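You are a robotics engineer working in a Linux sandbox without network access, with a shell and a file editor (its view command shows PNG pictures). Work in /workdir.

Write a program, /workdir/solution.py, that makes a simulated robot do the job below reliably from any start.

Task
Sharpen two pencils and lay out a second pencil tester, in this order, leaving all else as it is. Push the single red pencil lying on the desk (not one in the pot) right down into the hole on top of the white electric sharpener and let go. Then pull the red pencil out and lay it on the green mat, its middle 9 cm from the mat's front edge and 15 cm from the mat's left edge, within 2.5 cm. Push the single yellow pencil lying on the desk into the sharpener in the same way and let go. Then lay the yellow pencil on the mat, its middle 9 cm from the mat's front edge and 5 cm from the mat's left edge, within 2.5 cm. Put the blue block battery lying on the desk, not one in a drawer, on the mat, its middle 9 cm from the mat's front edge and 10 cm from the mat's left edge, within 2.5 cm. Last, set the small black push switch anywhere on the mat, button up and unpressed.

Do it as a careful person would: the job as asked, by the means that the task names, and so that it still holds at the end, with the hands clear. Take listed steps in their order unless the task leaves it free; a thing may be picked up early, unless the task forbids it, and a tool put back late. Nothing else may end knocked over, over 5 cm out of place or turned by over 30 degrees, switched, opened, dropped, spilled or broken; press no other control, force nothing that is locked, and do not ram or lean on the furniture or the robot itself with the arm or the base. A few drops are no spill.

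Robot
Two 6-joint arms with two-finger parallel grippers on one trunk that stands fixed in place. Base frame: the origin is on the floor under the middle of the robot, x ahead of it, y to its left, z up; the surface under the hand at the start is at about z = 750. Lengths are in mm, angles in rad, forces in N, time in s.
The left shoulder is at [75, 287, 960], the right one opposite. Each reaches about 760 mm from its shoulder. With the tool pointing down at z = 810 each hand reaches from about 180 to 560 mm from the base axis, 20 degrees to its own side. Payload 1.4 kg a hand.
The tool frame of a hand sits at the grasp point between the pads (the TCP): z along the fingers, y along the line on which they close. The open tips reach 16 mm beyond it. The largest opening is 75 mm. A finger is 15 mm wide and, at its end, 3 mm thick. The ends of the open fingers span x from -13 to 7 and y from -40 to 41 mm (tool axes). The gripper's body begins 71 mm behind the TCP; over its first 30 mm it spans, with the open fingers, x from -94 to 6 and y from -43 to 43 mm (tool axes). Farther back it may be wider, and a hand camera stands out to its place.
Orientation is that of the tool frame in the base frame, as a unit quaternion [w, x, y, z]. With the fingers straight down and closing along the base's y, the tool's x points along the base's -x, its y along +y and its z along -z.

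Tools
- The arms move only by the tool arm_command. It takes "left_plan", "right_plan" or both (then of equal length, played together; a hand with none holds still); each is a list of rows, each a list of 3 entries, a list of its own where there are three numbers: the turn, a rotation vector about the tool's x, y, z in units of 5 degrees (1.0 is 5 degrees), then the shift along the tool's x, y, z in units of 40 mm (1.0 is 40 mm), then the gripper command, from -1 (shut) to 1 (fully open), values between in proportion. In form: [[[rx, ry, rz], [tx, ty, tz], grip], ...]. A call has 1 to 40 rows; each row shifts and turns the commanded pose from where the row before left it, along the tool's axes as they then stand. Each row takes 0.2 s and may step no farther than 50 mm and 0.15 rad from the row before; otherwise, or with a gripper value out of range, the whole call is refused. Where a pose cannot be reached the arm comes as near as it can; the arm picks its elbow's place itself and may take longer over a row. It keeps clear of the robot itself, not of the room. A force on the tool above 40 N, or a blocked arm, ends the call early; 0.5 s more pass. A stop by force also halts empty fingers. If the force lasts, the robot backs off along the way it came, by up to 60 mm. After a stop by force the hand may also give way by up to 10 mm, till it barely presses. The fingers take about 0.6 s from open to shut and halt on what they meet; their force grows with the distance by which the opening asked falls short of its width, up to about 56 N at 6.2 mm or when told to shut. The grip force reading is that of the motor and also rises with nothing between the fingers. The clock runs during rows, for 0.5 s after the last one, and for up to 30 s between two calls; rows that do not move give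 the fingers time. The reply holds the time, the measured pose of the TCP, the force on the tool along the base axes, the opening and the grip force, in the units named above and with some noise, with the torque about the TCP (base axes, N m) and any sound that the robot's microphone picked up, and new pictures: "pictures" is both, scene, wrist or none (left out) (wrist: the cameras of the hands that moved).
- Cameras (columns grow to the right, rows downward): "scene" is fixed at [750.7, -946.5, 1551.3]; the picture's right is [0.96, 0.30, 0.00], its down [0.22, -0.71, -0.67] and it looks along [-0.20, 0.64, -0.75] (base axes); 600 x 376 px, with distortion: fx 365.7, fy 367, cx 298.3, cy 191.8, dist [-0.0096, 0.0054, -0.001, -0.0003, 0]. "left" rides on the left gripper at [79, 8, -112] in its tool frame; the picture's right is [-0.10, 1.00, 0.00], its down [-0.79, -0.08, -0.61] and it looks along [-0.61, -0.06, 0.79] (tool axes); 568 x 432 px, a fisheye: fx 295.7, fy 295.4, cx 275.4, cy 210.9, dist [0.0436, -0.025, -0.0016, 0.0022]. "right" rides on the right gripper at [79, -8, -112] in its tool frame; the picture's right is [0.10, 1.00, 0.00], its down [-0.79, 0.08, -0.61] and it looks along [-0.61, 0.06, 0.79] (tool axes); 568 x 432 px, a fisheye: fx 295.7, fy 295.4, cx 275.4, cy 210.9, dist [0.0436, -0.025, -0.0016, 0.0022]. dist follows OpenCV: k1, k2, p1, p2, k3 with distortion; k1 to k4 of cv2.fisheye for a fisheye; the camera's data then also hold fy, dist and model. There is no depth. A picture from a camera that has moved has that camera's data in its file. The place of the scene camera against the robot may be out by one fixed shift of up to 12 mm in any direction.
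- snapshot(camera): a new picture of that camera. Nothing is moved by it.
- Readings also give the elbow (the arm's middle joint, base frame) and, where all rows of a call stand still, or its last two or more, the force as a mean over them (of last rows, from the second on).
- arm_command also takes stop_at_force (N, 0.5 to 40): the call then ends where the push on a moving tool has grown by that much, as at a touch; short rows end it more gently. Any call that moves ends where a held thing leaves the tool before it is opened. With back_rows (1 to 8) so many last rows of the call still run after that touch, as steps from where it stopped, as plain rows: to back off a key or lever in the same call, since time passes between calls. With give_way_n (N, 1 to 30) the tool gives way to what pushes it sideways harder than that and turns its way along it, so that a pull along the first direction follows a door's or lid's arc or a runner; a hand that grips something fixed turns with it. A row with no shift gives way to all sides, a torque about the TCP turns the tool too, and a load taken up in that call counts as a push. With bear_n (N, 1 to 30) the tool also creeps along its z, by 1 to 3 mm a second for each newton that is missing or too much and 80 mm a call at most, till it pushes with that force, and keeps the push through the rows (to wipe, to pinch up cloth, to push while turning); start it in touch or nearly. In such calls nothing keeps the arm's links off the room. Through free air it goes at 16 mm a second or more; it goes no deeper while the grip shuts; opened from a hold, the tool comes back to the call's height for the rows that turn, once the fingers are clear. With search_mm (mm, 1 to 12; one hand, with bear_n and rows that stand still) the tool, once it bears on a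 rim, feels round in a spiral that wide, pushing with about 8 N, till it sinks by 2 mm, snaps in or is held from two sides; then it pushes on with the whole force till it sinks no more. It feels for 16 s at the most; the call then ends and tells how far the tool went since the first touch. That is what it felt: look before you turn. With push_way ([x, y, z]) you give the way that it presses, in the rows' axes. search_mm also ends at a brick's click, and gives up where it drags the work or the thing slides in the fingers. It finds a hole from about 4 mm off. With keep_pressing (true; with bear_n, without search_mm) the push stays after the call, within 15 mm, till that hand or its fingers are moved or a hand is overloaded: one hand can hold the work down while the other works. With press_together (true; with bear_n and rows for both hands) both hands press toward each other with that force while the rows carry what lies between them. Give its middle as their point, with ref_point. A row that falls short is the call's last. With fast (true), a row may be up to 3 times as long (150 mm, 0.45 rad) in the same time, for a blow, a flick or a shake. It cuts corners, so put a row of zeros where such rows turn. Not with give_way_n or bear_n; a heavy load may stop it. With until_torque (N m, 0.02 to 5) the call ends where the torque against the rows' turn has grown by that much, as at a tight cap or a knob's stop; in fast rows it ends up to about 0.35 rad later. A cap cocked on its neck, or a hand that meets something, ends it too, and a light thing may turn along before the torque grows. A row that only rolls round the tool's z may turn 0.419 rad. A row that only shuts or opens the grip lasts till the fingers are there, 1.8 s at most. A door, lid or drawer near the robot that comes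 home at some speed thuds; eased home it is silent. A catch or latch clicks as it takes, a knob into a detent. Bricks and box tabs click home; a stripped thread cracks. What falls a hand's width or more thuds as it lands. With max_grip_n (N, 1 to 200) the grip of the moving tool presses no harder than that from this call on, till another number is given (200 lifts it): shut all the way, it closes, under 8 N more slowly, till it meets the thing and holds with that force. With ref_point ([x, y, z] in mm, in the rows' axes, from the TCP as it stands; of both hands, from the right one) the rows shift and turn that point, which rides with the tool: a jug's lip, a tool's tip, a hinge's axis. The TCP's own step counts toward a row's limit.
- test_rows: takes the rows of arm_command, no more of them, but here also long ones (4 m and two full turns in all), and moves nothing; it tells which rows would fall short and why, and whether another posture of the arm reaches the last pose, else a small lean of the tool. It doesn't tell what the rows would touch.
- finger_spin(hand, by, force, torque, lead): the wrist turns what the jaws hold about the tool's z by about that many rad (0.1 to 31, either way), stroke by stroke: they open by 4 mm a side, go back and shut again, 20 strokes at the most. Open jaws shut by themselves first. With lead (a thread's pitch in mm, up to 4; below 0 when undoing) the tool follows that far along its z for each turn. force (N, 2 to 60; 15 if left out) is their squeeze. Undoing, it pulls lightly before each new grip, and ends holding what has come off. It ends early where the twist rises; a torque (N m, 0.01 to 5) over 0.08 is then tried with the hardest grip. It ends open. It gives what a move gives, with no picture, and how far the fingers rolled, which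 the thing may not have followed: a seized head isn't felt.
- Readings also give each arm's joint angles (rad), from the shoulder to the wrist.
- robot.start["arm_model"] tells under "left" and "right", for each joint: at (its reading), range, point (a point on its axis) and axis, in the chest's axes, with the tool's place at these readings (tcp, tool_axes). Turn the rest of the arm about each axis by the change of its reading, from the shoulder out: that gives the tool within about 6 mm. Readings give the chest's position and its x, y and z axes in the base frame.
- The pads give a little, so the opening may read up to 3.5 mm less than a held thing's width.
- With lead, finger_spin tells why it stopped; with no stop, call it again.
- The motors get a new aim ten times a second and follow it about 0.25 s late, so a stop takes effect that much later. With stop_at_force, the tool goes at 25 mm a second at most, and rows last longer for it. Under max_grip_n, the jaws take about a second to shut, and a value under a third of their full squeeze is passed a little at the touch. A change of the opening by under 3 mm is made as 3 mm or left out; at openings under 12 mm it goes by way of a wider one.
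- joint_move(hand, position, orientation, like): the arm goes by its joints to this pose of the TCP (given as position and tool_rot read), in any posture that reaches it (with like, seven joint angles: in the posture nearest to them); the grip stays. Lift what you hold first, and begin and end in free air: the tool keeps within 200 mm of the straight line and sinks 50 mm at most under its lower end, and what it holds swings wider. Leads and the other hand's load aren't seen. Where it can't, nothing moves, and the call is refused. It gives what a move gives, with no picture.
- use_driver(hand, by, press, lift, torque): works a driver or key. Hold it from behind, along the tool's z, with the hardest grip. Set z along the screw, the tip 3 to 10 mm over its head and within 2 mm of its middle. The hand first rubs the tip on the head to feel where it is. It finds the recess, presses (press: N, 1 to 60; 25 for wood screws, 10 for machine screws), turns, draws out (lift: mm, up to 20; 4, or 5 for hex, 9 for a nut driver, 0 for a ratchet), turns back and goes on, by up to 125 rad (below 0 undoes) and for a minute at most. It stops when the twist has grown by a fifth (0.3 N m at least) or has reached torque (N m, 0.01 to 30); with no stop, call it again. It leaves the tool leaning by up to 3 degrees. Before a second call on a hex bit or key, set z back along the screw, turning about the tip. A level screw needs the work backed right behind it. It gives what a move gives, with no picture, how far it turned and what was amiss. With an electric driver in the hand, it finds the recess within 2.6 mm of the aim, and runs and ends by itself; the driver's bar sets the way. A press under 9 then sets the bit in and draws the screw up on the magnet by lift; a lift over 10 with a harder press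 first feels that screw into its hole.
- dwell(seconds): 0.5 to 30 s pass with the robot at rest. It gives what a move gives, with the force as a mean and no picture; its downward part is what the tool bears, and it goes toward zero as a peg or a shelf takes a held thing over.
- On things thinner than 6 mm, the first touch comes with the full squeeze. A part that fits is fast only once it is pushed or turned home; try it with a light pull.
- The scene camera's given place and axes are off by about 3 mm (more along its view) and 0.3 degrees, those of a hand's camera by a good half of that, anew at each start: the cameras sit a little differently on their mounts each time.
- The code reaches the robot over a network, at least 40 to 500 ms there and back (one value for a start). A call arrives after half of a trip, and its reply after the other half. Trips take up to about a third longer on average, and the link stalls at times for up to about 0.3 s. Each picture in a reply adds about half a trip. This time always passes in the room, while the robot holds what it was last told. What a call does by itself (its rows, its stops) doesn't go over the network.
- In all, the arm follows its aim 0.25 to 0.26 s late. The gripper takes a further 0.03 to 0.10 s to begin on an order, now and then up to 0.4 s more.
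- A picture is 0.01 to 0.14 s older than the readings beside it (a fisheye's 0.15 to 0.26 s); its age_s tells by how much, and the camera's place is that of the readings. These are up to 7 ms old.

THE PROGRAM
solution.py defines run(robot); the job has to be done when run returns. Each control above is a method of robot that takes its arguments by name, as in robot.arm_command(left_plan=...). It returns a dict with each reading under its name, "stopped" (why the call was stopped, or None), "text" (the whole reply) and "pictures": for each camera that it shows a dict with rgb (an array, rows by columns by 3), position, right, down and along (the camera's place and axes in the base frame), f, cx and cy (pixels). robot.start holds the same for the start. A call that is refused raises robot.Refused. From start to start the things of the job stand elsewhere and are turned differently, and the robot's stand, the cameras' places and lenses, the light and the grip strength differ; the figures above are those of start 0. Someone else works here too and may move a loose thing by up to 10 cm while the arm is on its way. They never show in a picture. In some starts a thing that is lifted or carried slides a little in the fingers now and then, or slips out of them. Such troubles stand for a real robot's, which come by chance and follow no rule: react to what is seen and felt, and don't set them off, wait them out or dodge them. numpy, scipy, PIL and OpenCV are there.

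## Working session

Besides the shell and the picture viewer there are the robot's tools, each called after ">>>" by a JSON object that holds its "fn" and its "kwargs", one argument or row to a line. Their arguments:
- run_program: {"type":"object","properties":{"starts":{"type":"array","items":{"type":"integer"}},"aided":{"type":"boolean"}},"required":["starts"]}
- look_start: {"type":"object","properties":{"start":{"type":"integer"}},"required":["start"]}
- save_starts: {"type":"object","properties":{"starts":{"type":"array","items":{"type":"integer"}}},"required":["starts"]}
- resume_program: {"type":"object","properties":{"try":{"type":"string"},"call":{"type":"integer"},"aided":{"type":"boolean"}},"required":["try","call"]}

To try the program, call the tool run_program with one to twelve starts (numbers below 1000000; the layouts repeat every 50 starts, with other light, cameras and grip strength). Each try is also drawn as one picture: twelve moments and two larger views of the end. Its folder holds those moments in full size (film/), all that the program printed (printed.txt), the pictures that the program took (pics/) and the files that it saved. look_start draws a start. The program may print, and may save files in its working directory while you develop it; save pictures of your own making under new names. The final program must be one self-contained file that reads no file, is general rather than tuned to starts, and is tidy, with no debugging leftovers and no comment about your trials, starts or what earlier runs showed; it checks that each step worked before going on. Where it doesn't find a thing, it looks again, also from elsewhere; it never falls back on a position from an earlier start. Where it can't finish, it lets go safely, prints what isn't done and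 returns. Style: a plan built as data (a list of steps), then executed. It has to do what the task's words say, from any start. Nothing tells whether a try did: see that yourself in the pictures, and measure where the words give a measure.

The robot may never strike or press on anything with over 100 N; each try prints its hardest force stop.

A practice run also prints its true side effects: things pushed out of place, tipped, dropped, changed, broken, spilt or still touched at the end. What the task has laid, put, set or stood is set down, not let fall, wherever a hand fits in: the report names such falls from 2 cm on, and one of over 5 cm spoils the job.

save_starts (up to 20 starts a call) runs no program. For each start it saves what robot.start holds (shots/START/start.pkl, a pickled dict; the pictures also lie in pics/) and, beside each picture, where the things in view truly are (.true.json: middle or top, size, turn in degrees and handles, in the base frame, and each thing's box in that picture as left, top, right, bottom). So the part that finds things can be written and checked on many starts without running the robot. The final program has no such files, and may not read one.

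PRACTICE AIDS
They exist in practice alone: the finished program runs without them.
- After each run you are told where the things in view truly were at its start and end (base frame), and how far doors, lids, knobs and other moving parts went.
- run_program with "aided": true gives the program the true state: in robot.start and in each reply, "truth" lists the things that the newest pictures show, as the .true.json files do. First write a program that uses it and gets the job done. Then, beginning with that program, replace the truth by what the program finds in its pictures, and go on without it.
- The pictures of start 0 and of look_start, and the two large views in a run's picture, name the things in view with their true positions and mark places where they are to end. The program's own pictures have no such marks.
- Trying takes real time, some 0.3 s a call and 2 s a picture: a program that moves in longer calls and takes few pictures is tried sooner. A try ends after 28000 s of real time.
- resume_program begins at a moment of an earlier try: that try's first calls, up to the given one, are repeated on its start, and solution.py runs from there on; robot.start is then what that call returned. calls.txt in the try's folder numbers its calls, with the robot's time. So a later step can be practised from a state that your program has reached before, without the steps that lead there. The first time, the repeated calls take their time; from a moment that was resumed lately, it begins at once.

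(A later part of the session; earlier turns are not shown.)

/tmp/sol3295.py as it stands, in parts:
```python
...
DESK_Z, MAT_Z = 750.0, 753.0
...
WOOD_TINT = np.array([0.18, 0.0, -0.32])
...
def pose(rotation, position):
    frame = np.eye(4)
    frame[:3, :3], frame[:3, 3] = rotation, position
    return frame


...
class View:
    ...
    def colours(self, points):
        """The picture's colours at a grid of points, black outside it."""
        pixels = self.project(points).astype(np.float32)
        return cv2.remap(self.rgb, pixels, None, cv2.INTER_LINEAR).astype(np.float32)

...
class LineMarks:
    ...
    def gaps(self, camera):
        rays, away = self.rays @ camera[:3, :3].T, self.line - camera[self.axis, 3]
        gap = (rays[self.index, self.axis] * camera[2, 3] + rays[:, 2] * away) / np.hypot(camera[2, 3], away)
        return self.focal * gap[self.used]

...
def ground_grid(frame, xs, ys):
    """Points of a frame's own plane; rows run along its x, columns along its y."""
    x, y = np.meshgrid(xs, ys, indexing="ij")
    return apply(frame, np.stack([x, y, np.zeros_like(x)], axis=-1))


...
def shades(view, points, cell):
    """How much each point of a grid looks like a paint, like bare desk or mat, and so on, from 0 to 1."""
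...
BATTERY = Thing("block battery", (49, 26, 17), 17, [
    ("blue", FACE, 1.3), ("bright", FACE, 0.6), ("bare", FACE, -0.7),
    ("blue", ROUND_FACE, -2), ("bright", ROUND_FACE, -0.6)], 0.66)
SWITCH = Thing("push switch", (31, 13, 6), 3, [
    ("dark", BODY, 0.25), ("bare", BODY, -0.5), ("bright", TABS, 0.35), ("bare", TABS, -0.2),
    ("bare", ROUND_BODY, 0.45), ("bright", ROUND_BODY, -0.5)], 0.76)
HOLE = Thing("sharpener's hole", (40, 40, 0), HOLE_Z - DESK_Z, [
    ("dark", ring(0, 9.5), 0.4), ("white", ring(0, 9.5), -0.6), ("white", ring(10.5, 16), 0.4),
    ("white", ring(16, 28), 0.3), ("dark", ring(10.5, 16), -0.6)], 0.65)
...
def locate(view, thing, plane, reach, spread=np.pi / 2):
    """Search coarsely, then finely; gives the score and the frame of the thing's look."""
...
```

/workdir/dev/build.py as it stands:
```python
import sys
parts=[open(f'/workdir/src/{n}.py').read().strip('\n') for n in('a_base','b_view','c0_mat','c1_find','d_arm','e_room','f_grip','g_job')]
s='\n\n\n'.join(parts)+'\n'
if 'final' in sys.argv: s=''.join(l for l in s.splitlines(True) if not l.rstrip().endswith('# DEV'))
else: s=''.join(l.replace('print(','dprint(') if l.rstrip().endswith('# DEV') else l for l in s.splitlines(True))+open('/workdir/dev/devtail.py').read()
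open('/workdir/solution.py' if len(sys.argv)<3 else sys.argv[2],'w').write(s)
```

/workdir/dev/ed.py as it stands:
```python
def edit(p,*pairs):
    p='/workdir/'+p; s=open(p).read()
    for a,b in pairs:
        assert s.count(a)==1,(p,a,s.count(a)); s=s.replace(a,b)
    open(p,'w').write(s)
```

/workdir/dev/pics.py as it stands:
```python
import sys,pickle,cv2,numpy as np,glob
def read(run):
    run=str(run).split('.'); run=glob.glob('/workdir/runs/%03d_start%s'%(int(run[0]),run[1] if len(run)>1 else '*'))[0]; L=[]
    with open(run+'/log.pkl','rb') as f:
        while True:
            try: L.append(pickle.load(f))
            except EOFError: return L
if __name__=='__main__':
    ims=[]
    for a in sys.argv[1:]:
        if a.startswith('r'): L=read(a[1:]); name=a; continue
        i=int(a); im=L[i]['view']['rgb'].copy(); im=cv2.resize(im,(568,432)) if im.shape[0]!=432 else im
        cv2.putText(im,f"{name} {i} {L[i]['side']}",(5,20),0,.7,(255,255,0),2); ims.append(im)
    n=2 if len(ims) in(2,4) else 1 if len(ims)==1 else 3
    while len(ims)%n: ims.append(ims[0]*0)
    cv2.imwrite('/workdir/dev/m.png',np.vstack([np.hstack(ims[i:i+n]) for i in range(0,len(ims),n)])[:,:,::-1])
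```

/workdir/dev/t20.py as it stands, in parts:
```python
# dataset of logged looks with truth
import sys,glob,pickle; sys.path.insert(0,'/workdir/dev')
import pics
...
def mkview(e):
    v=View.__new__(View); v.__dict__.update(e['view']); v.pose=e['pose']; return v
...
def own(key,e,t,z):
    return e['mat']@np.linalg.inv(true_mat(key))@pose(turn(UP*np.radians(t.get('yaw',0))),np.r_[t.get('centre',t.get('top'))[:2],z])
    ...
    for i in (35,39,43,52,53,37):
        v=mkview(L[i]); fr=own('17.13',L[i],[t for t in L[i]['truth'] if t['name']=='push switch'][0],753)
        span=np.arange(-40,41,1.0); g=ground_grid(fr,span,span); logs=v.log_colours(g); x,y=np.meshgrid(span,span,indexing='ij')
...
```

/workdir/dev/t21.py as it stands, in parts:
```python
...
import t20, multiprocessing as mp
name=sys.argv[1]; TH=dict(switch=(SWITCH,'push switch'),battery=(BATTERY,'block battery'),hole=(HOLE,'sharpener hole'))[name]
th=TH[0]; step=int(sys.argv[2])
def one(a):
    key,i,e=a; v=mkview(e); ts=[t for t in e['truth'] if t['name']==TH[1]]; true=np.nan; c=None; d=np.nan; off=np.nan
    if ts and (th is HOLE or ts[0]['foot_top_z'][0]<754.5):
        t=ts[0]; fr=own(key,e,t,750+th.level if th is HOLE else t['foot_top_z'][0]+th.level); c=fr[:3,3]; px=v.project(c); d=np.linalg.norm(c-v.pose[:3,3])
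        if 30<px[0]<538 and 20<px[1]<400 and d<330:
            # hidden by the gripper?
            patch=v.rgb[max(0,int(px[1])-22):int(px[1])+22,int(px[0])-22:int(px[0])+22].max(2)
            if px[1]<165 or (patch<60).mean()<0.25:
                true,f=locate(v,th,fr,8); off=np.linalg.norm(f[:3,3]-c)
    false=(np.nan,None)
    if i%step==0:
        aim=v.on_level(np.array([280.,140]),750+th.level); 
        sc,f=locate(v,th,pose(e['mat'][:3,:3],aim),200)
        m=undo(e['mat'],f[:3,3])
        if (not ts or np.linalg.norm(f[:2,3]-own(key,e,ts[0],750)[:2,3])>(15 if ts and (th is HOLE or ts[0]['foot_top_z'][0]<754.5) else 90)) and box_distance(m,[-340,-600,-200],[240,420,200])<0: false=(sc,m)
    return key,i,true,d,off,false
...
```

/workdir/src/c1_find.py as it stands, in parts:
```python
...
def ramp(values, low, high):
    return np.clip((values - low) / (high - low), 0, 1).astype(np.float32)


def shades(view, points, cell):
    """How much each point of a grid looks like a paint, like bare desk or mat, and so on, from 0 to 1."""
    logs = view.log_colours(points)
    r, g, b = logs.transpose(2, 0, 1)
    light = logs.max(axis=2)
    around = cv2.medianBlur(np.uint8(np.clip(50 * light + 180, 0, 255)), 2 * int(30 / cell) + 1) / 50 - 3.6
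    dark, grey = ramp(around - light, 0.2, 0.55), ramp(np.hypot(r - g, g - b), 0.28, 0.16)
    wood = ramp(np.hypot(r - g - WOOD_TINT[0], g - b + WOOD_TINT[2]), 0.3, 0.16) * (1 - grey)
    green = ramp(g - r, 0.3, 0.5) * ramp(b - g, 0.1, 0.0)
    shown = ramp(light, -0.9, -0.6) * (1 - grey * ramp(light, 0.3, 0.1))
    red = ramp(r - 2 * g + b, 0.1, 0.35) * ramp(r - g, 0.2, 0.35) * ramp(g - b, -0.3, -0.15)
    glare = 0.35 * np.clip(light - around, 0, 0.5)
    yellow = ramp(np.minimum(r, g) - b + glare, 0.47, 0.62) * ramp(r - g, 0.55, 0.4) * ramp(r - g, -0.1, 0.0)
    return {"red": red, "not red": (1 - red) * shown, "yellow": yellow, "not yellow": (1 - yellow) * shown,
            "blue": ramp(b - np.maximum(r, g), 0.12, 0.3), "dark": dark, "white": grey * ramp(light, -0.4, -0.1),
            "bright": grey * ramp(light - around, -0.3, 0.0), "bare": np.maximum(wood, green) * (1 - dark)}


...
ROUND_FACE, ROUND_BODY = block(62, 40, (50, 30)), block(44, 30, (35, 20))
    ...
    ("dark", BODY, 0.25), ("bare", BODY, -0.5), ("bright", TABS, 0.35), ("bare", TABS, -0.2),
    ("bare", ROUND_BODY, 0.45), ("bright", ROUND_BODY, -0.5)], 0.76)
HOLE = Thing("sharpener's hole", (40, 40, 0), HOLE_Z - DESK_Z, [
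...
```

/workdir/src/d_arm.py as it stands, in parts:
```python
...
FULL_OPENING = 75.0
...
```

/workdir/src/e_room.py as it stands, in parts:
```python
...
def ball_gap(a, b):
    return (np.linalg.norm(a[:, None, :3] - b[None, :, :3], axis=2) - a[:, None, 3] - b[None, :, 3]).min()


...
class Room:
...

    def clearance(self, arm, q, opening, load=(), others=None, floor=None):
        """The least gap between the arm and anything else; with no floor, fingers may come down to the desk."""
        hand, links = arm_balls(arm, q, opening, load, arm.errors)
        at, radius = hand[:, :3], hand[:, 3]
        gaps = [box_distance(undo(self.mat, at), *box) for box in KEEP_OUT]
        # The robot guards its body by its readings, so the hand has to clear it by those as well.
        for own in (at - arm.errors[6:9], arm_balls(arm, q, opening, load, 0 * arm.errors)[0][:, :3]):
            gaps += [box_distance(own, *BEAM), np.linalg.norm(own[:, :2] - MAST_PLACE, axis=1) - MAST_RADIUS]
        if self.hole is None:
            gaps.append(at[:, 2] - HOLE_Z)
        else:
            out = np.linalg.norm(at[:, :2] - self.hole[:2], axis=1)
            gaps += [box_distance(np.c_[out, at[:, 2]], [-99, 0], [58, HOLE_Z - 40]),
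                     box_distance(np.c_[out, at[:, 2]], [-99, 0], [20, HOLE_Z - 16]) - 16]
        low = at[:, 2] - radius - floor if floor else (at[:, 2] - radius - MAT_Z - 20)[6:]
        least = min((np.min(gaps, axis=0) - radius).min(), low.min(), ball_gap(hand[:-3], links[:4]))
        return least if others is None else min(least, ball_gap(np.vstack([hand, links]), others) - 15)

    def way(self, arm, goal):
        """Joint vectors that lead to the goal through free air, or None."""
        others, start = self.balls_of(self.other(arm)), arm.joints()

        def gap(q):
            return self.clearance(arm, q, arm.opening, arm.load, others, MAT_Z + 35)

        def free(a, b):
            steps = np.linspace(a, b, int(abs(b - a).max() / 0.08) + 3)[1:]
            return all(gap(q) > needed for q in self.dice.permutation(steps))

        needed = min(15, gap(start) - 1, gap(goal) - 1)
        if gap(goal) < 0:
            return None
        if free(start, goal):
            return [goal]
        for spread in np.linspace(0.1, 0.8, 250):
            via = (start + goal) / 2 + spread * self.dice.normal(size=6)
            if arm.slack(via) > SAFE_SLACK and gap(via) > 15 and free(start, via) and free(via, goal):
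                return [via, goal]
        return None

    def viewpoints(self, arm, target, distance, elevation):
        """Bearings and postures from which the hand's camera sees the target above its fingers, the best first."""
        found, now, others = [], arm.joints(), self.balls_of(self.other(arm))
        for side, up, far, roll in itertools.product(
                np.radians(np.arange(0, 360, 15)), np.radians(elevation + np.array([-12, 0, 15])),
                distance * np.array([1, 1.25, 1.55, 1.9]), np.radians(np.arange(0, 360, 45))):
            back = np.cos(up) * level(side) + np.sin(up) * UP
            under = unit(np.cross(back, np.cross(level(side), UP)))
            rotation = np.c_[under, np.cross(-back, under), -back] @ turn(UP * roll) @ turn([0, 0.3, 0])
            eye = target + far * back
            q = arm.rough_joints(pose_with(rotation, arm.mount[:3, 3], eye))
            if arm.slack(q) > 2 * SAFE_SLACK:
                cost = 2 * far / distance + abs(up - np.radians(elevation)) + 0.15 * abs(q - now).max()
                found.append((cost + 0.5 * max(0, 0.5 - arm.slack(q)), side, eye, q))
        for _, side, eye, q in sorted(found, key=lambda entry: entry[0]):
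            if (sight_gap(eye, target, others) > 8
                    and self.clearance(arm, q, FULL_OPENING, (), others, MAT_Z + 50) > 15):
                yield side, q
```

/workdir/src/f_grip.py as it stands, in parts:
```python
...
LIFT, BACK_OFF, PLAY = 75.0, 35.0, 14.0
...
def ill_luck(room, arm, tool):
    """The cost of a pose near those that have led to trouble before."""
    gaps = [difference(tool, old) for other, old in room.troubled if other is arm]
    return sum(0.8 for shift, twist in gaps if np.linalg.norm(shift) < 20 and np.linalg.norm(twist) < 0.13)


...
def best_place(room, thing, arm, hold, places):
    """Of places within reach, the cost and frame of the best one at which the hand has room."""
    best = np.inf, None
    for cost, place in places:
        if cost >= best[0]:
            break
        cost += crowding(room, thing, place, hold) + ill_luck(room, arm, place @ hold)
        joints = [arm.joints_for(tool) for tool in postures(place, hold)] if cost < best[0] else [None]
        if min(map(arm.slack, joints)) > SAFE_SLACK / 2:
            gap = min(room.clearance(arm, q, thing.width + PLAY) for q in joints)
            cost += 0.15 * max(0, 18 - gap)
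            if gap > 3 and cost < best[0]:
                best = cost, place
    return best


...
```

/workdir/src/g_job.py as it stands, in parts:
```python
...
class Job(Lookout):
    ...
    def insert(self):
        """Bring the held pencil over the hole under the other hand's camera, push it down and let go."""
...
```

```bash
cd /workdir && cat > dev/t22.py <<'E'
# rectified crops and shades: t22.py THING key/i[:x,y] ...
import sys; sys.path.insert(0,'/workdir/dev')
from t20 import *
TH=dict(switch=(SWITCH,'push switch'),battery=(BATTERY,'block battery'),hole=(HOLE,'sharpener hole'))[sys.argv[1]]; th=TH[0]
cols=[]
for a in sys.argv[2:]:
    key,i=a.split(':')[0].split('/'); e=pics.read(key)[int(i)]; v=mkview(e)
    if ':' in a: x,y=map(float,a.split(':')[1].split(',')); fr=e['mat']@pose(np.eye(3),[x,y,th.level-3*(x<0 or y>0)])
    else: t=[t for t in e['truth'] if t['name']==TH[1]][0]; fr=own(key,e,t,750+th.level if th is HOLE else t['foot_top_z'][0]+th.level)
    sc,fr=locate(v,th,fr,8); span=np.arange(-35,35.1,0.5); g=ground_grid(fr,span,span); S=shades(v,g,0.5)
    im=[v.colours(g).astype(np.uint8)]+[np.repeat(np.uint8(255*S[k])[...,None],3,2) for k in dict.fromkeys(l[0] for l in th.look)]
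    im=np.ascontiguousarray(np.vstack(im)); cv2.putText(im,'%s %.2f'%(a.split(':')[0],sc),(2,12),0,.45,(255,255,0),1); cols.append(im)
cv2.imwrite('/workdir/dev/m.png',np.hstack(cols)[:,:,::-1])
E
python3 dev/t22.py switch 17.13/35 17.13/49 17.8/39 17.10/6 17.3/5 17.10/8 17.3/9 16.25/41 17.6/9 12.2/22:124,-267 12.4/50:130,-231
```

```text
(no output)
```

View /workdir/dev/m.png

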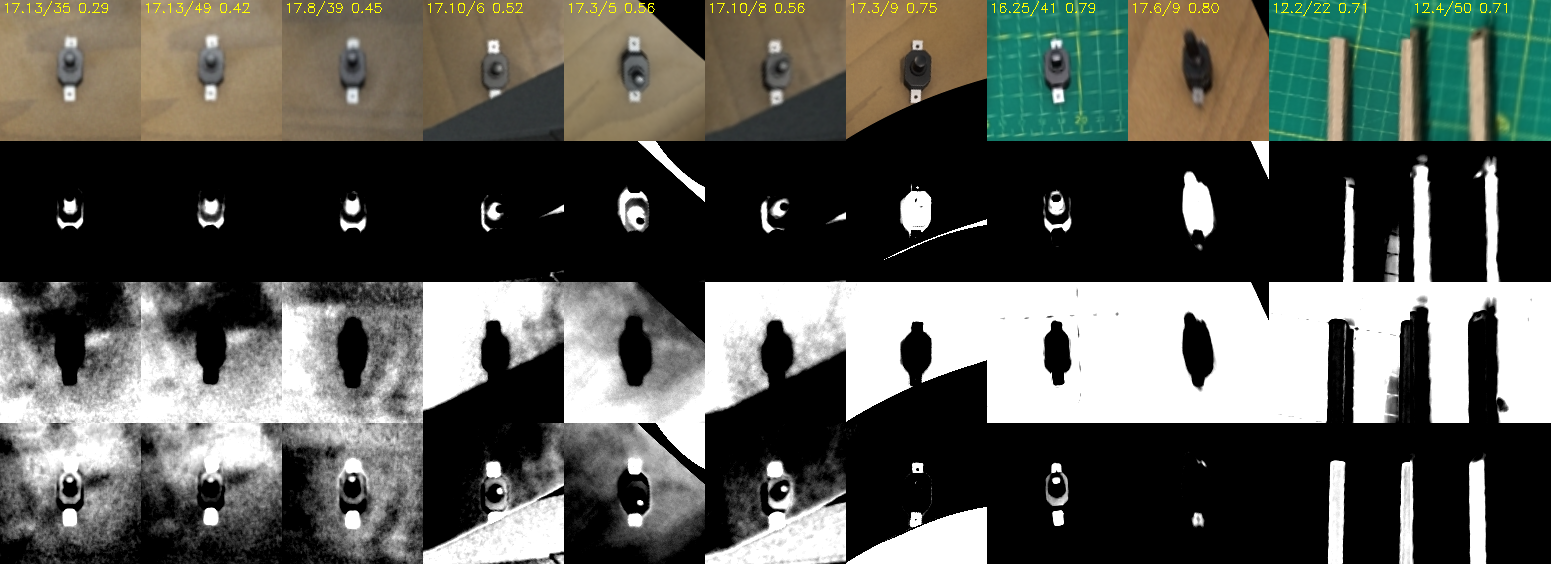

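```bash
cd /workdir && (python3 dev/t21.py battery 3 12 16 17; python3 dev/t21.py hole 3 12 16 17) 2>&1 | cut -c1-420
python3 - <<'E'
import sys; sys.path.insert(0,'/workdir/dev')
from ed import edit
edit('src/c1_find.py',("""    wood = ramp(np.hypot(r - g - WOOD_TINT[0], g - b + WOOD_TINT[2]), 0.3, 0.16) * (1 - grey)
""","""    cool = grey * ramp(r - b, 0.2, 0.08)
    wood = ramp(np.hypot(r - g - WOOD_TINT[0], g - b + WOOD_TINT[2]), 0.34, 0.22) * (1 - cool)
"""),('"bright": grey * ramp','"bright": cool * ramp'))
E
echo ---; for t in switch battery; do python3 dev/t21.py $t 2 12 16 17 | cut -c1-420; done
```

```text
239 true pct [0.14 0.67 0.72 0.74 0.84 0.94 1.06]
12.2/22:0.14(282) 12.2/33:0.27(282) 17.8/4:0.58(207) 12.9/2:0.64(284) 16.9/29:0.67(207) 16.4/43:0.67(256) 16.1/38:0.71(300) 17.5/43:0.71(256) 17.6/23:0.71(322) 17.6/26:0.71(322) 17.6/24:0.71(322) 17.6/15:0.71(318) 17.6/13:0.72(318) 17.3/24:0.72(207) 12.4/96:0.72(139) 17.6/12:0.72(318) 17.13/20:0.72(188) 17.36/8:0.72(305) 17.8/12:0.72(327) 16.4/21:0.72(219) 16.25/2:0.73(224) 12.2/4:0.73(277) 16.1/39:0.73(299) 17.10/5:
57 false pct [0.62 0.59 0.43 0.38 0.32]
16.1/15:0.62[-67. -79.] 16.1/33:0.57[ 158. -108.] 17.3/15:0.46[239. 417.] 17.36/0:0.42[-81. -93.] 17.10/15:0.38[93. 91.] 16.9/48:0.38[-295. -187.] 17.10/27:0.38[204. 236.] 12.4/54:0.38[ 207. -240.] 17.13/15:0.37[146. 219.] 17.5/18:0.37[98. 73.] 16.4/15:0.36[158. 193.] 12.4/60:0.36[ 208. -236.]
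176 true pct [0.06 0.1  0.1  0.37 0.72 0.81 0.88]
17.13/4:0.06(245) 12.4/51:0.09(327) 12.4/63:0.10(327) 12.4/21:0.10(319) 12.4/39:0.10(326) 12.4/25:0.10(326) 12.4/13:0.10(316) 12.4/43:0.10(327) 12.4/35:0.10(329) 12.4/47:0.10(327) 12.4/17:0.10(316) 17.10/4:0.12(256) 17.10/10:0.13(311) 12.2/24:0.17(311) 17.36/15:0.22(260) 16.4/12:0.29(254) 17.8/10:0.29(239) 17.7/2:0.35(308) 16.25/10:0.38(249) 16.25/20:0.38(262) 17.10/11:0.39(251) 17.7/10:0.41(249) 17.8/20:0.42(249) 16
159 false pct [0.75 0.74 0.68 0.65 0.41]
17.10/33:0.75[196.  54.] 17.3/36:0.74[196.  54.] 17.3/21:0.74[235.  44.] 17.5/36:0.73[196.  54.] 12.4/54:0.72[186.  36.] 16.4/24:0.69[238. 205.] 12.4/57:0.68[182.  36.] 12.4/12:0.68[163.  18.] 16.1/33:0.68[155.  36.] 12.4/15:0.67[153.  15.] 12.4/30:0.67[49. 76.] 12.4/66:0.66[143.   8.]
---
96 true pct [0.51 0.73 0.79 0.82 0.86 0.91 0.96]
17.10/6:0.51(240) 17.10/8:0.62(302) 17.3/9:0.74(131) 17.3/8:0.78(186) 17.6/9:0.78(235) 16.25/41:0.79(220) 17.8/42:0.80(238) 17.8/38:0.81(239) 17.36/48:0.81(247) 17.6/38:0.81(215) 17.36/47:0.82(225) 17.8/46:0.82(217) 17.13/46:0.83(236) 17.13/47:0.84(232) 17.3/42:0.84(216) 16.25/42:0.84(251) 17.13/35:0.84(215) 12.2/47:0.84(218) 17.13/38:0.85(235) 17.13/51:0.85(235) 17.13/42:0.85(236) 17.13/56:0.85(251) 17.8/35:0.85(216
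217 false pct [0.65 0.65 0.63 0.62 0.59]
17.6/4:0.65[-51. -97.] 17.3/0:0.65[ -3. 281.] 16.1/32:0.65[ -25. -101.] 12.1/34:0.65[ -24. -101.] 17.13/6:0.65[-49. -98.] 16.4/32:0.65[-31. -99.] 17.7/6:0.65[-50. -97.] 17.5/34:0.65[ -36. -100.] 16.9/30:0.64[ -36. -100.] 17.36/38:0.64[ 135. -112.] 17.10/32:0.63[ -30. -101.] 17.6/0:0.63[ -1. 283.]
239 true pct [0.19 0.71 0.72 0.76 0.88 1.   1.06]
12.2/22:0.19(282) 12.2/33:0.30(282) 17.8/4:0.67(207) 16.4/43:0.67(256) 16.1/38:0.71(300) 17.5/43:0.71(256) 12.9/2:0.71(284) 12.4/96:0.72(139) 17.6/23:0.72(322) 17.6/26:0.72(322) 17.3/24:0.72(207) 17.6/24:0.72(322) 17.6/15:0.72(318) 16.9/29:0.73(207) 16.25/2:0.73(224) 17.6/12:0.73(318) 17.6/13:0.73(318) 17.36/8:0.73(305) 12.2/4:0.73(277) 16.1/39:0.73(299) 17.10/5:0.74(226) 17.8/12:0.74(327) 12.4/84:0.74(141) 17.8/15:0
79 false pct [0.55 0.48 0.39 0.38 0.33]
16.9/34:0.55[ 77. -94.] 12.2/20:0.45[204. -97.] 17.36/0:0.44[-83. -93.] 12.4/16:0.40[ 210. -238.] 16.25/14:0.39[96. 88.] 12.4/54:0.39[ 207. -240.] 17.36/20:0.38[234. 244.] 16.9/14:0.38[122. 117.] 17.6/14:0.38[94. 86.] 17.5/18:0.37[98. 75.] 12.4/22:0.37[ 207. -234.] 16.9/48:0.37[-295. -190.]
```

```bash
cd /workdir && grep -h -B3 "not over the hole" runs/017_*/dev.txt | cut -c1-150; grep -h " near " runs/01[67]_*/dev.txt | cut -c1-100; grep -h "grip " runs/01[67]_*/dev.txt | sed 's/.*grip \(.*\) \(left\|right\) cost \([0-9.]*\).*/\3/' | sort -n | tr '\n' ' '; cat dev/t12.py
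```

```text
      sight 0.55 [ 7.   0.5 -0. ]
      sight 0.53 [-1.5 -0.   0. ]
      near [-0.1  0.5  6.9] [-2.8  0.8  3.7]
Trouble: the red pencil is not over the hole
--
      sight 0.81 [ 1.5 -1.  -0. ]
      sight 0.8 [0. 0. 0.]
      near [-2.4 -0.   6.1] [-2.8  0.9  4.7]
Trouble: the red pencil is not over the hole
      near [0.3 0.1 6.6] [ 0.2 -0.4  6.6]
      near [-0.6 -0.8  8.2] [-0.6 -0.7  9.7]
      near [-0.9  0.7  7.3] [-0.7 -0.6  6.3]
      near [ 0.1 -0.7  6.2] [-0.3 -1.6  5.3]
      near [-0.8  0.2  8.4] [-1.8 -0.3  6.4]
      near [-0.  -0.1  5.8] [-0.   0.4  5.8]
      near [ 0.2 -0.3  8.8] [ 0.1 -0.4  8.5]
      near [ 0.2 -0.8  8.9] [ 0.2 -1.   8.5]
      near [-0.2  1.   9.6] [-0.4  1.4  8.6]
      near [0.3 0.2 9.6] [0.2 0.7 9.6]
      near [-0.8  0.2  7.9] [-1.7  1.5  6.7]
      near [-0.3  0.3  6.8] [-0.8  0.3  5.4]
      near [-0.1  0.5  6.9] [-2.8  0.8  3.7]
      near [ 0.7 -0.  10.3] [ 0.6  0.2 10. ]
      near [0.2 0.2 8.5] [-0.2 -0.3  7.6]
      near [-0.1  0.1  7.8] [-0.9  1.4  5.8]
      near [ 0.8 -0.5  7.3] [0.4 0.4 8.7]
      near [-2.4 -0.   6.1] [-2.8  0.9  4.7]
      near [-0.4  0.1  9.4] [-0.4  0.1  9.4]
      near [0.6 0.9 8.2] [0.3 0.4 7.3]
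      near [-0.1 -0.2  6.8] [-0.1 -1.6  5.9]
      near [-0.9 -0.6  7.8] [-0.9 -1.1  7.3]
      near [ 0.  -0.3  9.1] [-0.5 -1.   7.9]
      near [-0.  -0.2  8.1] [-0.5  1.2  7.6]
      near [-0.7 -0.4  7.2] [-0.1 -0.9  8.9]
0.28 0.28 0.28 0.28 0.28 0.33 0.56 0.56 0.56 0.56 0.56 0.56 0.56 0.56 0.56 0.62 0.67 0.69 0.76 0.84 0.84 0.84 1.0 1.0 1.08 1.08 1.09 1.1 1.12 1.19 1.23 1.33 1.34 1.4 1.41 1.46 1.46 1.51 1.53 1.6 1.61 1.66 1.66 1.69 1.85 2.0 2.05 2.07 2.1 2.11 2.14 2.26 2.35 2.41 2.42 2.54 2.77 3.04 3.84 4.13 4.23 4.28 4.33 4.4 4.43 4.45 4.57 4.77 4.81 5.0 5.05 5.15 5.34 6.72 9.75 9.85 9.95 10.06 10.17 10.55 10.56 10.65 import sys,time; sys.path.insert(0,'/workdir/dev')
import common,pickle,os
os.system('python3 /workdir/dev/build.py final /tmp/sol%d.py'%os.getpid()); exec(open('/tmp/sol%d.py'%os.getpid()).read())
np.set_printoptions(suppress=True,linewidth=250,precision=2)
class R: pass
seed=int(sys.argv[1]); move=float(sys.argv[2])
def setup(s):
    rng=np.random.default_rng(seed*100+s)
    r=R();r.start=common.load(s);T=common.truth(s);J=Job(r)
    for a in J.arms:
        a.errors[3:6]=rng.normal(size=3)*.04; q0=a.joints()
        a.errors[:3]=least_squares(lambda x:(a.true_pose(q0,np.r_[x,a.errors[3:]])-a.chain(q0)[1])[:3,3],np.zeros(3)).x; a.errors[6:9]=rng.normal(size=3)*4
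        a.aim=a.home; a.joints=lambda a=a:a.aim
        def play(aims,step=0,rest=0,a=a): a.aim=np.array(aims[-1]) if aims else a.aim
        a.play=play; a.follow=play
    J.look=lambda arm: arm.true_pose()@arm.mount
    a=np.radians(T['mat']['yaw']+90); M=pose(turn(UP*a),np.r_[T['mat']['centre'][:2],753]-225*level(a)+300*level(a+np.pi/2))
    J.room=room=Room(M,J.arms);room.hole=np.r_[T["hole"]["top"][:2],847.]
    TH=dict(red=RED,yellow=YELLOW,battery=BATTERY,switch=SWITCH)
    for k,th in TH.items(): room.places[th]=pose(turn(UP*(np.radians(T[k]['yaw']+(90 if k=='battery' else 0))+rng.normal()*move/200)),np.r_[T[k]['centre'][:2],750+th.height/2]+level(rng.random()*6.3)*move*rng.random())
    return J,room,M
if __name__=='__main__':
  for s in (map(int,sys.argv[3:]) if len(sys.argv)>3 else range(50)):
    J,room,M=setup(s)
    t=time.time();o=[];J.spots=[(40,-200),(40,-100),(40,-260),(200,-100)];J.grip=True
    for th,g in((RED,(90,150)),(YELLOW,(90,50)),(BATTERY,(90,100)),(SWITCH,None)):
        tg=J.mat_places(th,g)
        for src,dst in([(room.places[th],J.hole_places(th)),(J.in_hole(th),tg)] if th.pencil else [(room.places[th],tg)]):
            G=choose_grip(room,th,src,dst)
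            if G is None: o.append('NONE(%s %s)'%(th.name[:3],src[:2,3].round())); continue
            c,p=best_place(room,th,G.arm,G.hold,within_reach(G.arm,G.hold,dst)); c0=best_place(room,th,G.arm,G.hold,within_reach(G.arm,G.hold,[(0,G.source)]))[0]
            txt='%s%+.0f/%+.0f@%d %.1f %.1f'%(G.arm.side[0],np.sign(G.hold[0,0]),np.degrees(np.arcsin(G.hold[0,2])),th.length/2-apply(G.hold,FINGERTIP)[0]+.1,c0,c)
            if upright(p):
                J.keep(G);G.arm.opening=0;G.arm.aim=G.arm.joints_for(raised(p@G.hold,LIFT))
                w=room.other(G.arm);own=J.look(G.arm)
                V=list(itertools.islice(J.views_of(w,room.hole+30*UP,200,36,[bearing(own[:3,3]-room.hole)]),2))
                txt+=' az%.0f own%.0f V%s'%(np.degrees(bearing((p@G.hold)[:3,2])),np.degrees(bearing(own[:3,3]-room.hole)),[(int(np.degrees(bearing(v[:3,3]-room.hole))),int(np.linalg.norm(v[:3,3]-room.hole))) for v in V])
                G.arm.load=();G.arm.aim=G.arm.home;w.aim=w.home;G.arm.opening=75
            o.append(txt)
        if G: room.places[th]=p
    print(s,M[:2,3].round(),' | '.join(o),'%.0fs'%(time.time()-t),flush=True)
```

```bash
cd /workdir && python3 - <<'E'
import sys; sys.path.insert(0,'/workdir/dev')
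from ed import edit
edit('src/c1_find.py',('("bright", ROUND_BODY, -0.5)], 0.76)','("bright", ROUND_BODY, -0.5)], 0.73)'))
edit('src/e_room.py',
('''    def clearance(self, arm, q, opening, load=(), others=None, floor=None):
        """The least gap between the arm and anything else; with no floor, fingers may come down to the desk."""
''','''    def clearances(self, arm, q, opening, load=(), others=None, floor=None):
        """The gaps between the arm and each other thing; with no floor, fingers may come down to the desk."""
'''),
('''        low = at[:, 2] - radius - floor if floor else (at[:, 2] - radius - MAT_Z - 20)[6:]
        least = min((np.min(gaps, axis=0) - radius).min(), low.min(), ball_gap(hand[:-3], links[:4]))
        return least if others is None else min(least, ball_gap(np.vstack([hand, links]), others) - 15)
''','''        low = at[:, 2] - radius - floor if floor else (at[:, 2] - radius - MAT_Z - 20)[6:]
        apart = np.inf if others is None else ball_gap(np.vstack([hand, links]), others) - 15
        return np.r_[(gaps - radius).min(axis=1), ball_gap(hand[:-3], links[:4]), apart, low.min()]
'''),
('''        def gap(q):
            return self.clearance(arm, q, arm.opening, arm.load, others, MAT_Z + 35)
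''','''        def gaps(q):
            return self.clearances(arm, q, arm.opening, arm.load, others, MAT_Z + 35)
'''),
('all(gap(q) > needed for q','all(np.all(gaps(q) > needed) for q'),
('''        needed = min(15, gap(start) - 1, gap(goal) - 1)
        if gap(goal) < 0:
''','''        needed = np.minimum(np.minimum(gaps(start), gaps(goal)) - 1.5, 12)
        if gaps(goal)[:-1].min() < 0:
'''),
('gap(via) > 15 and','gaps(via).min() > 15 and'),
('self.clearance(arm, q, FULL_OPENING, (), others, MAT_Z + 50) > 15','self.clearances(arm, q, FULL_OPENING, (), others, MAT_Z + 50).min() > 15'))
edit('src/f_grip.py',('room.clearance(arm, q, thing.width + PLAY) for','room.clearances(arm, q, thing.width + PLAY).min() for'),
('''    return sum(0.8 for shift, twist in gaps if np.linalg.norm(shift) < 20 and np.linalg.norm(twist) < 0.13)
''','''    count = sum(np.linalg.norm(shift) < 20 and np.linalg.norm(twist) < 0.13 for shift, twist in gaps)
    return 0.8 * count if count < 3 else np.inf
'''))
edit('src/g_job.py',('times=8','times=10'))
E
python3 dev/build.py; cat dev/mock.py | head -60
```

```text
import sys,time,importlib.util; sys.path.insert(0,'/workdir/dev')
import common, numpy as np
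from scipy.spatial.transform import Rotation
spec=importlib.util.spec_from_file_location('sol','/workdir/solution.py');S=importlib.util.module_from_spec(spec);spec.loader.exec_module(S)
class Mock:
    class Refused(Exception): pass
    def __init__(s,n):
        s.start=common.load(n); s.start['truth']=list(common.truth(n).values()); s.rd={k:v for k,v in s.start.items() if k not in('pictures','arm_model')}
        s.A={h:S.Arm(s,h,s.rd) for h in('left','right')}; s.T={h:a.read_pose() for h,a in s.A.items()}; s.calls=0
    def arm_command(s,left_plan=None,right_plan=None,**k):
        s.calls+=1
        for h,pl in(('left',left_plan),('right',right_plan)):
            for r,t,g in pl or []:
                assert np.linalg.norm(r)*np.radians(5)<.15 and np.linalg.norm(t)*40<50
                s.T[h]=s.T[h]@S.pose(S.turn(np.radians(5)*np.array(r)),40*np.array(t)); s.rd['time']+=.2; s.rd[h+'_gripper_width']=max((g+1)*37.5,6)
            x,y,z,w=Rotation.from_matrix(s.T[h][:3,:3]).as_quat(); s.rd[h+'_position']=list(s.T[h][:3,3]); s.rd[h+'_tool_rot']=[w,x,y,z]
            s.rd[h+'_joint angles']=list(np.insert(s.A[h].inverse(s.T[h]),2,0)); s.rd[h+'_mean force']=[0,0,0]
        return dict(s.rd)
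    def dwell(s,seconds): return dict(s.rd)
    def snapshot(s,camera):
        p=dict(s.start['pictures'][camera]); p['rgb']=p['rgb']*0
        return dict(pictures={camera:p},truth=s.start['truth'],stopped=None)
if __name__=='__main__':
    import os; os.chdir('/tmp'); t=time.time(); m=Mock(int(sys.argv[1])); S.run(m); print('calls',m.calls,'cpu',time.time()-t)
```

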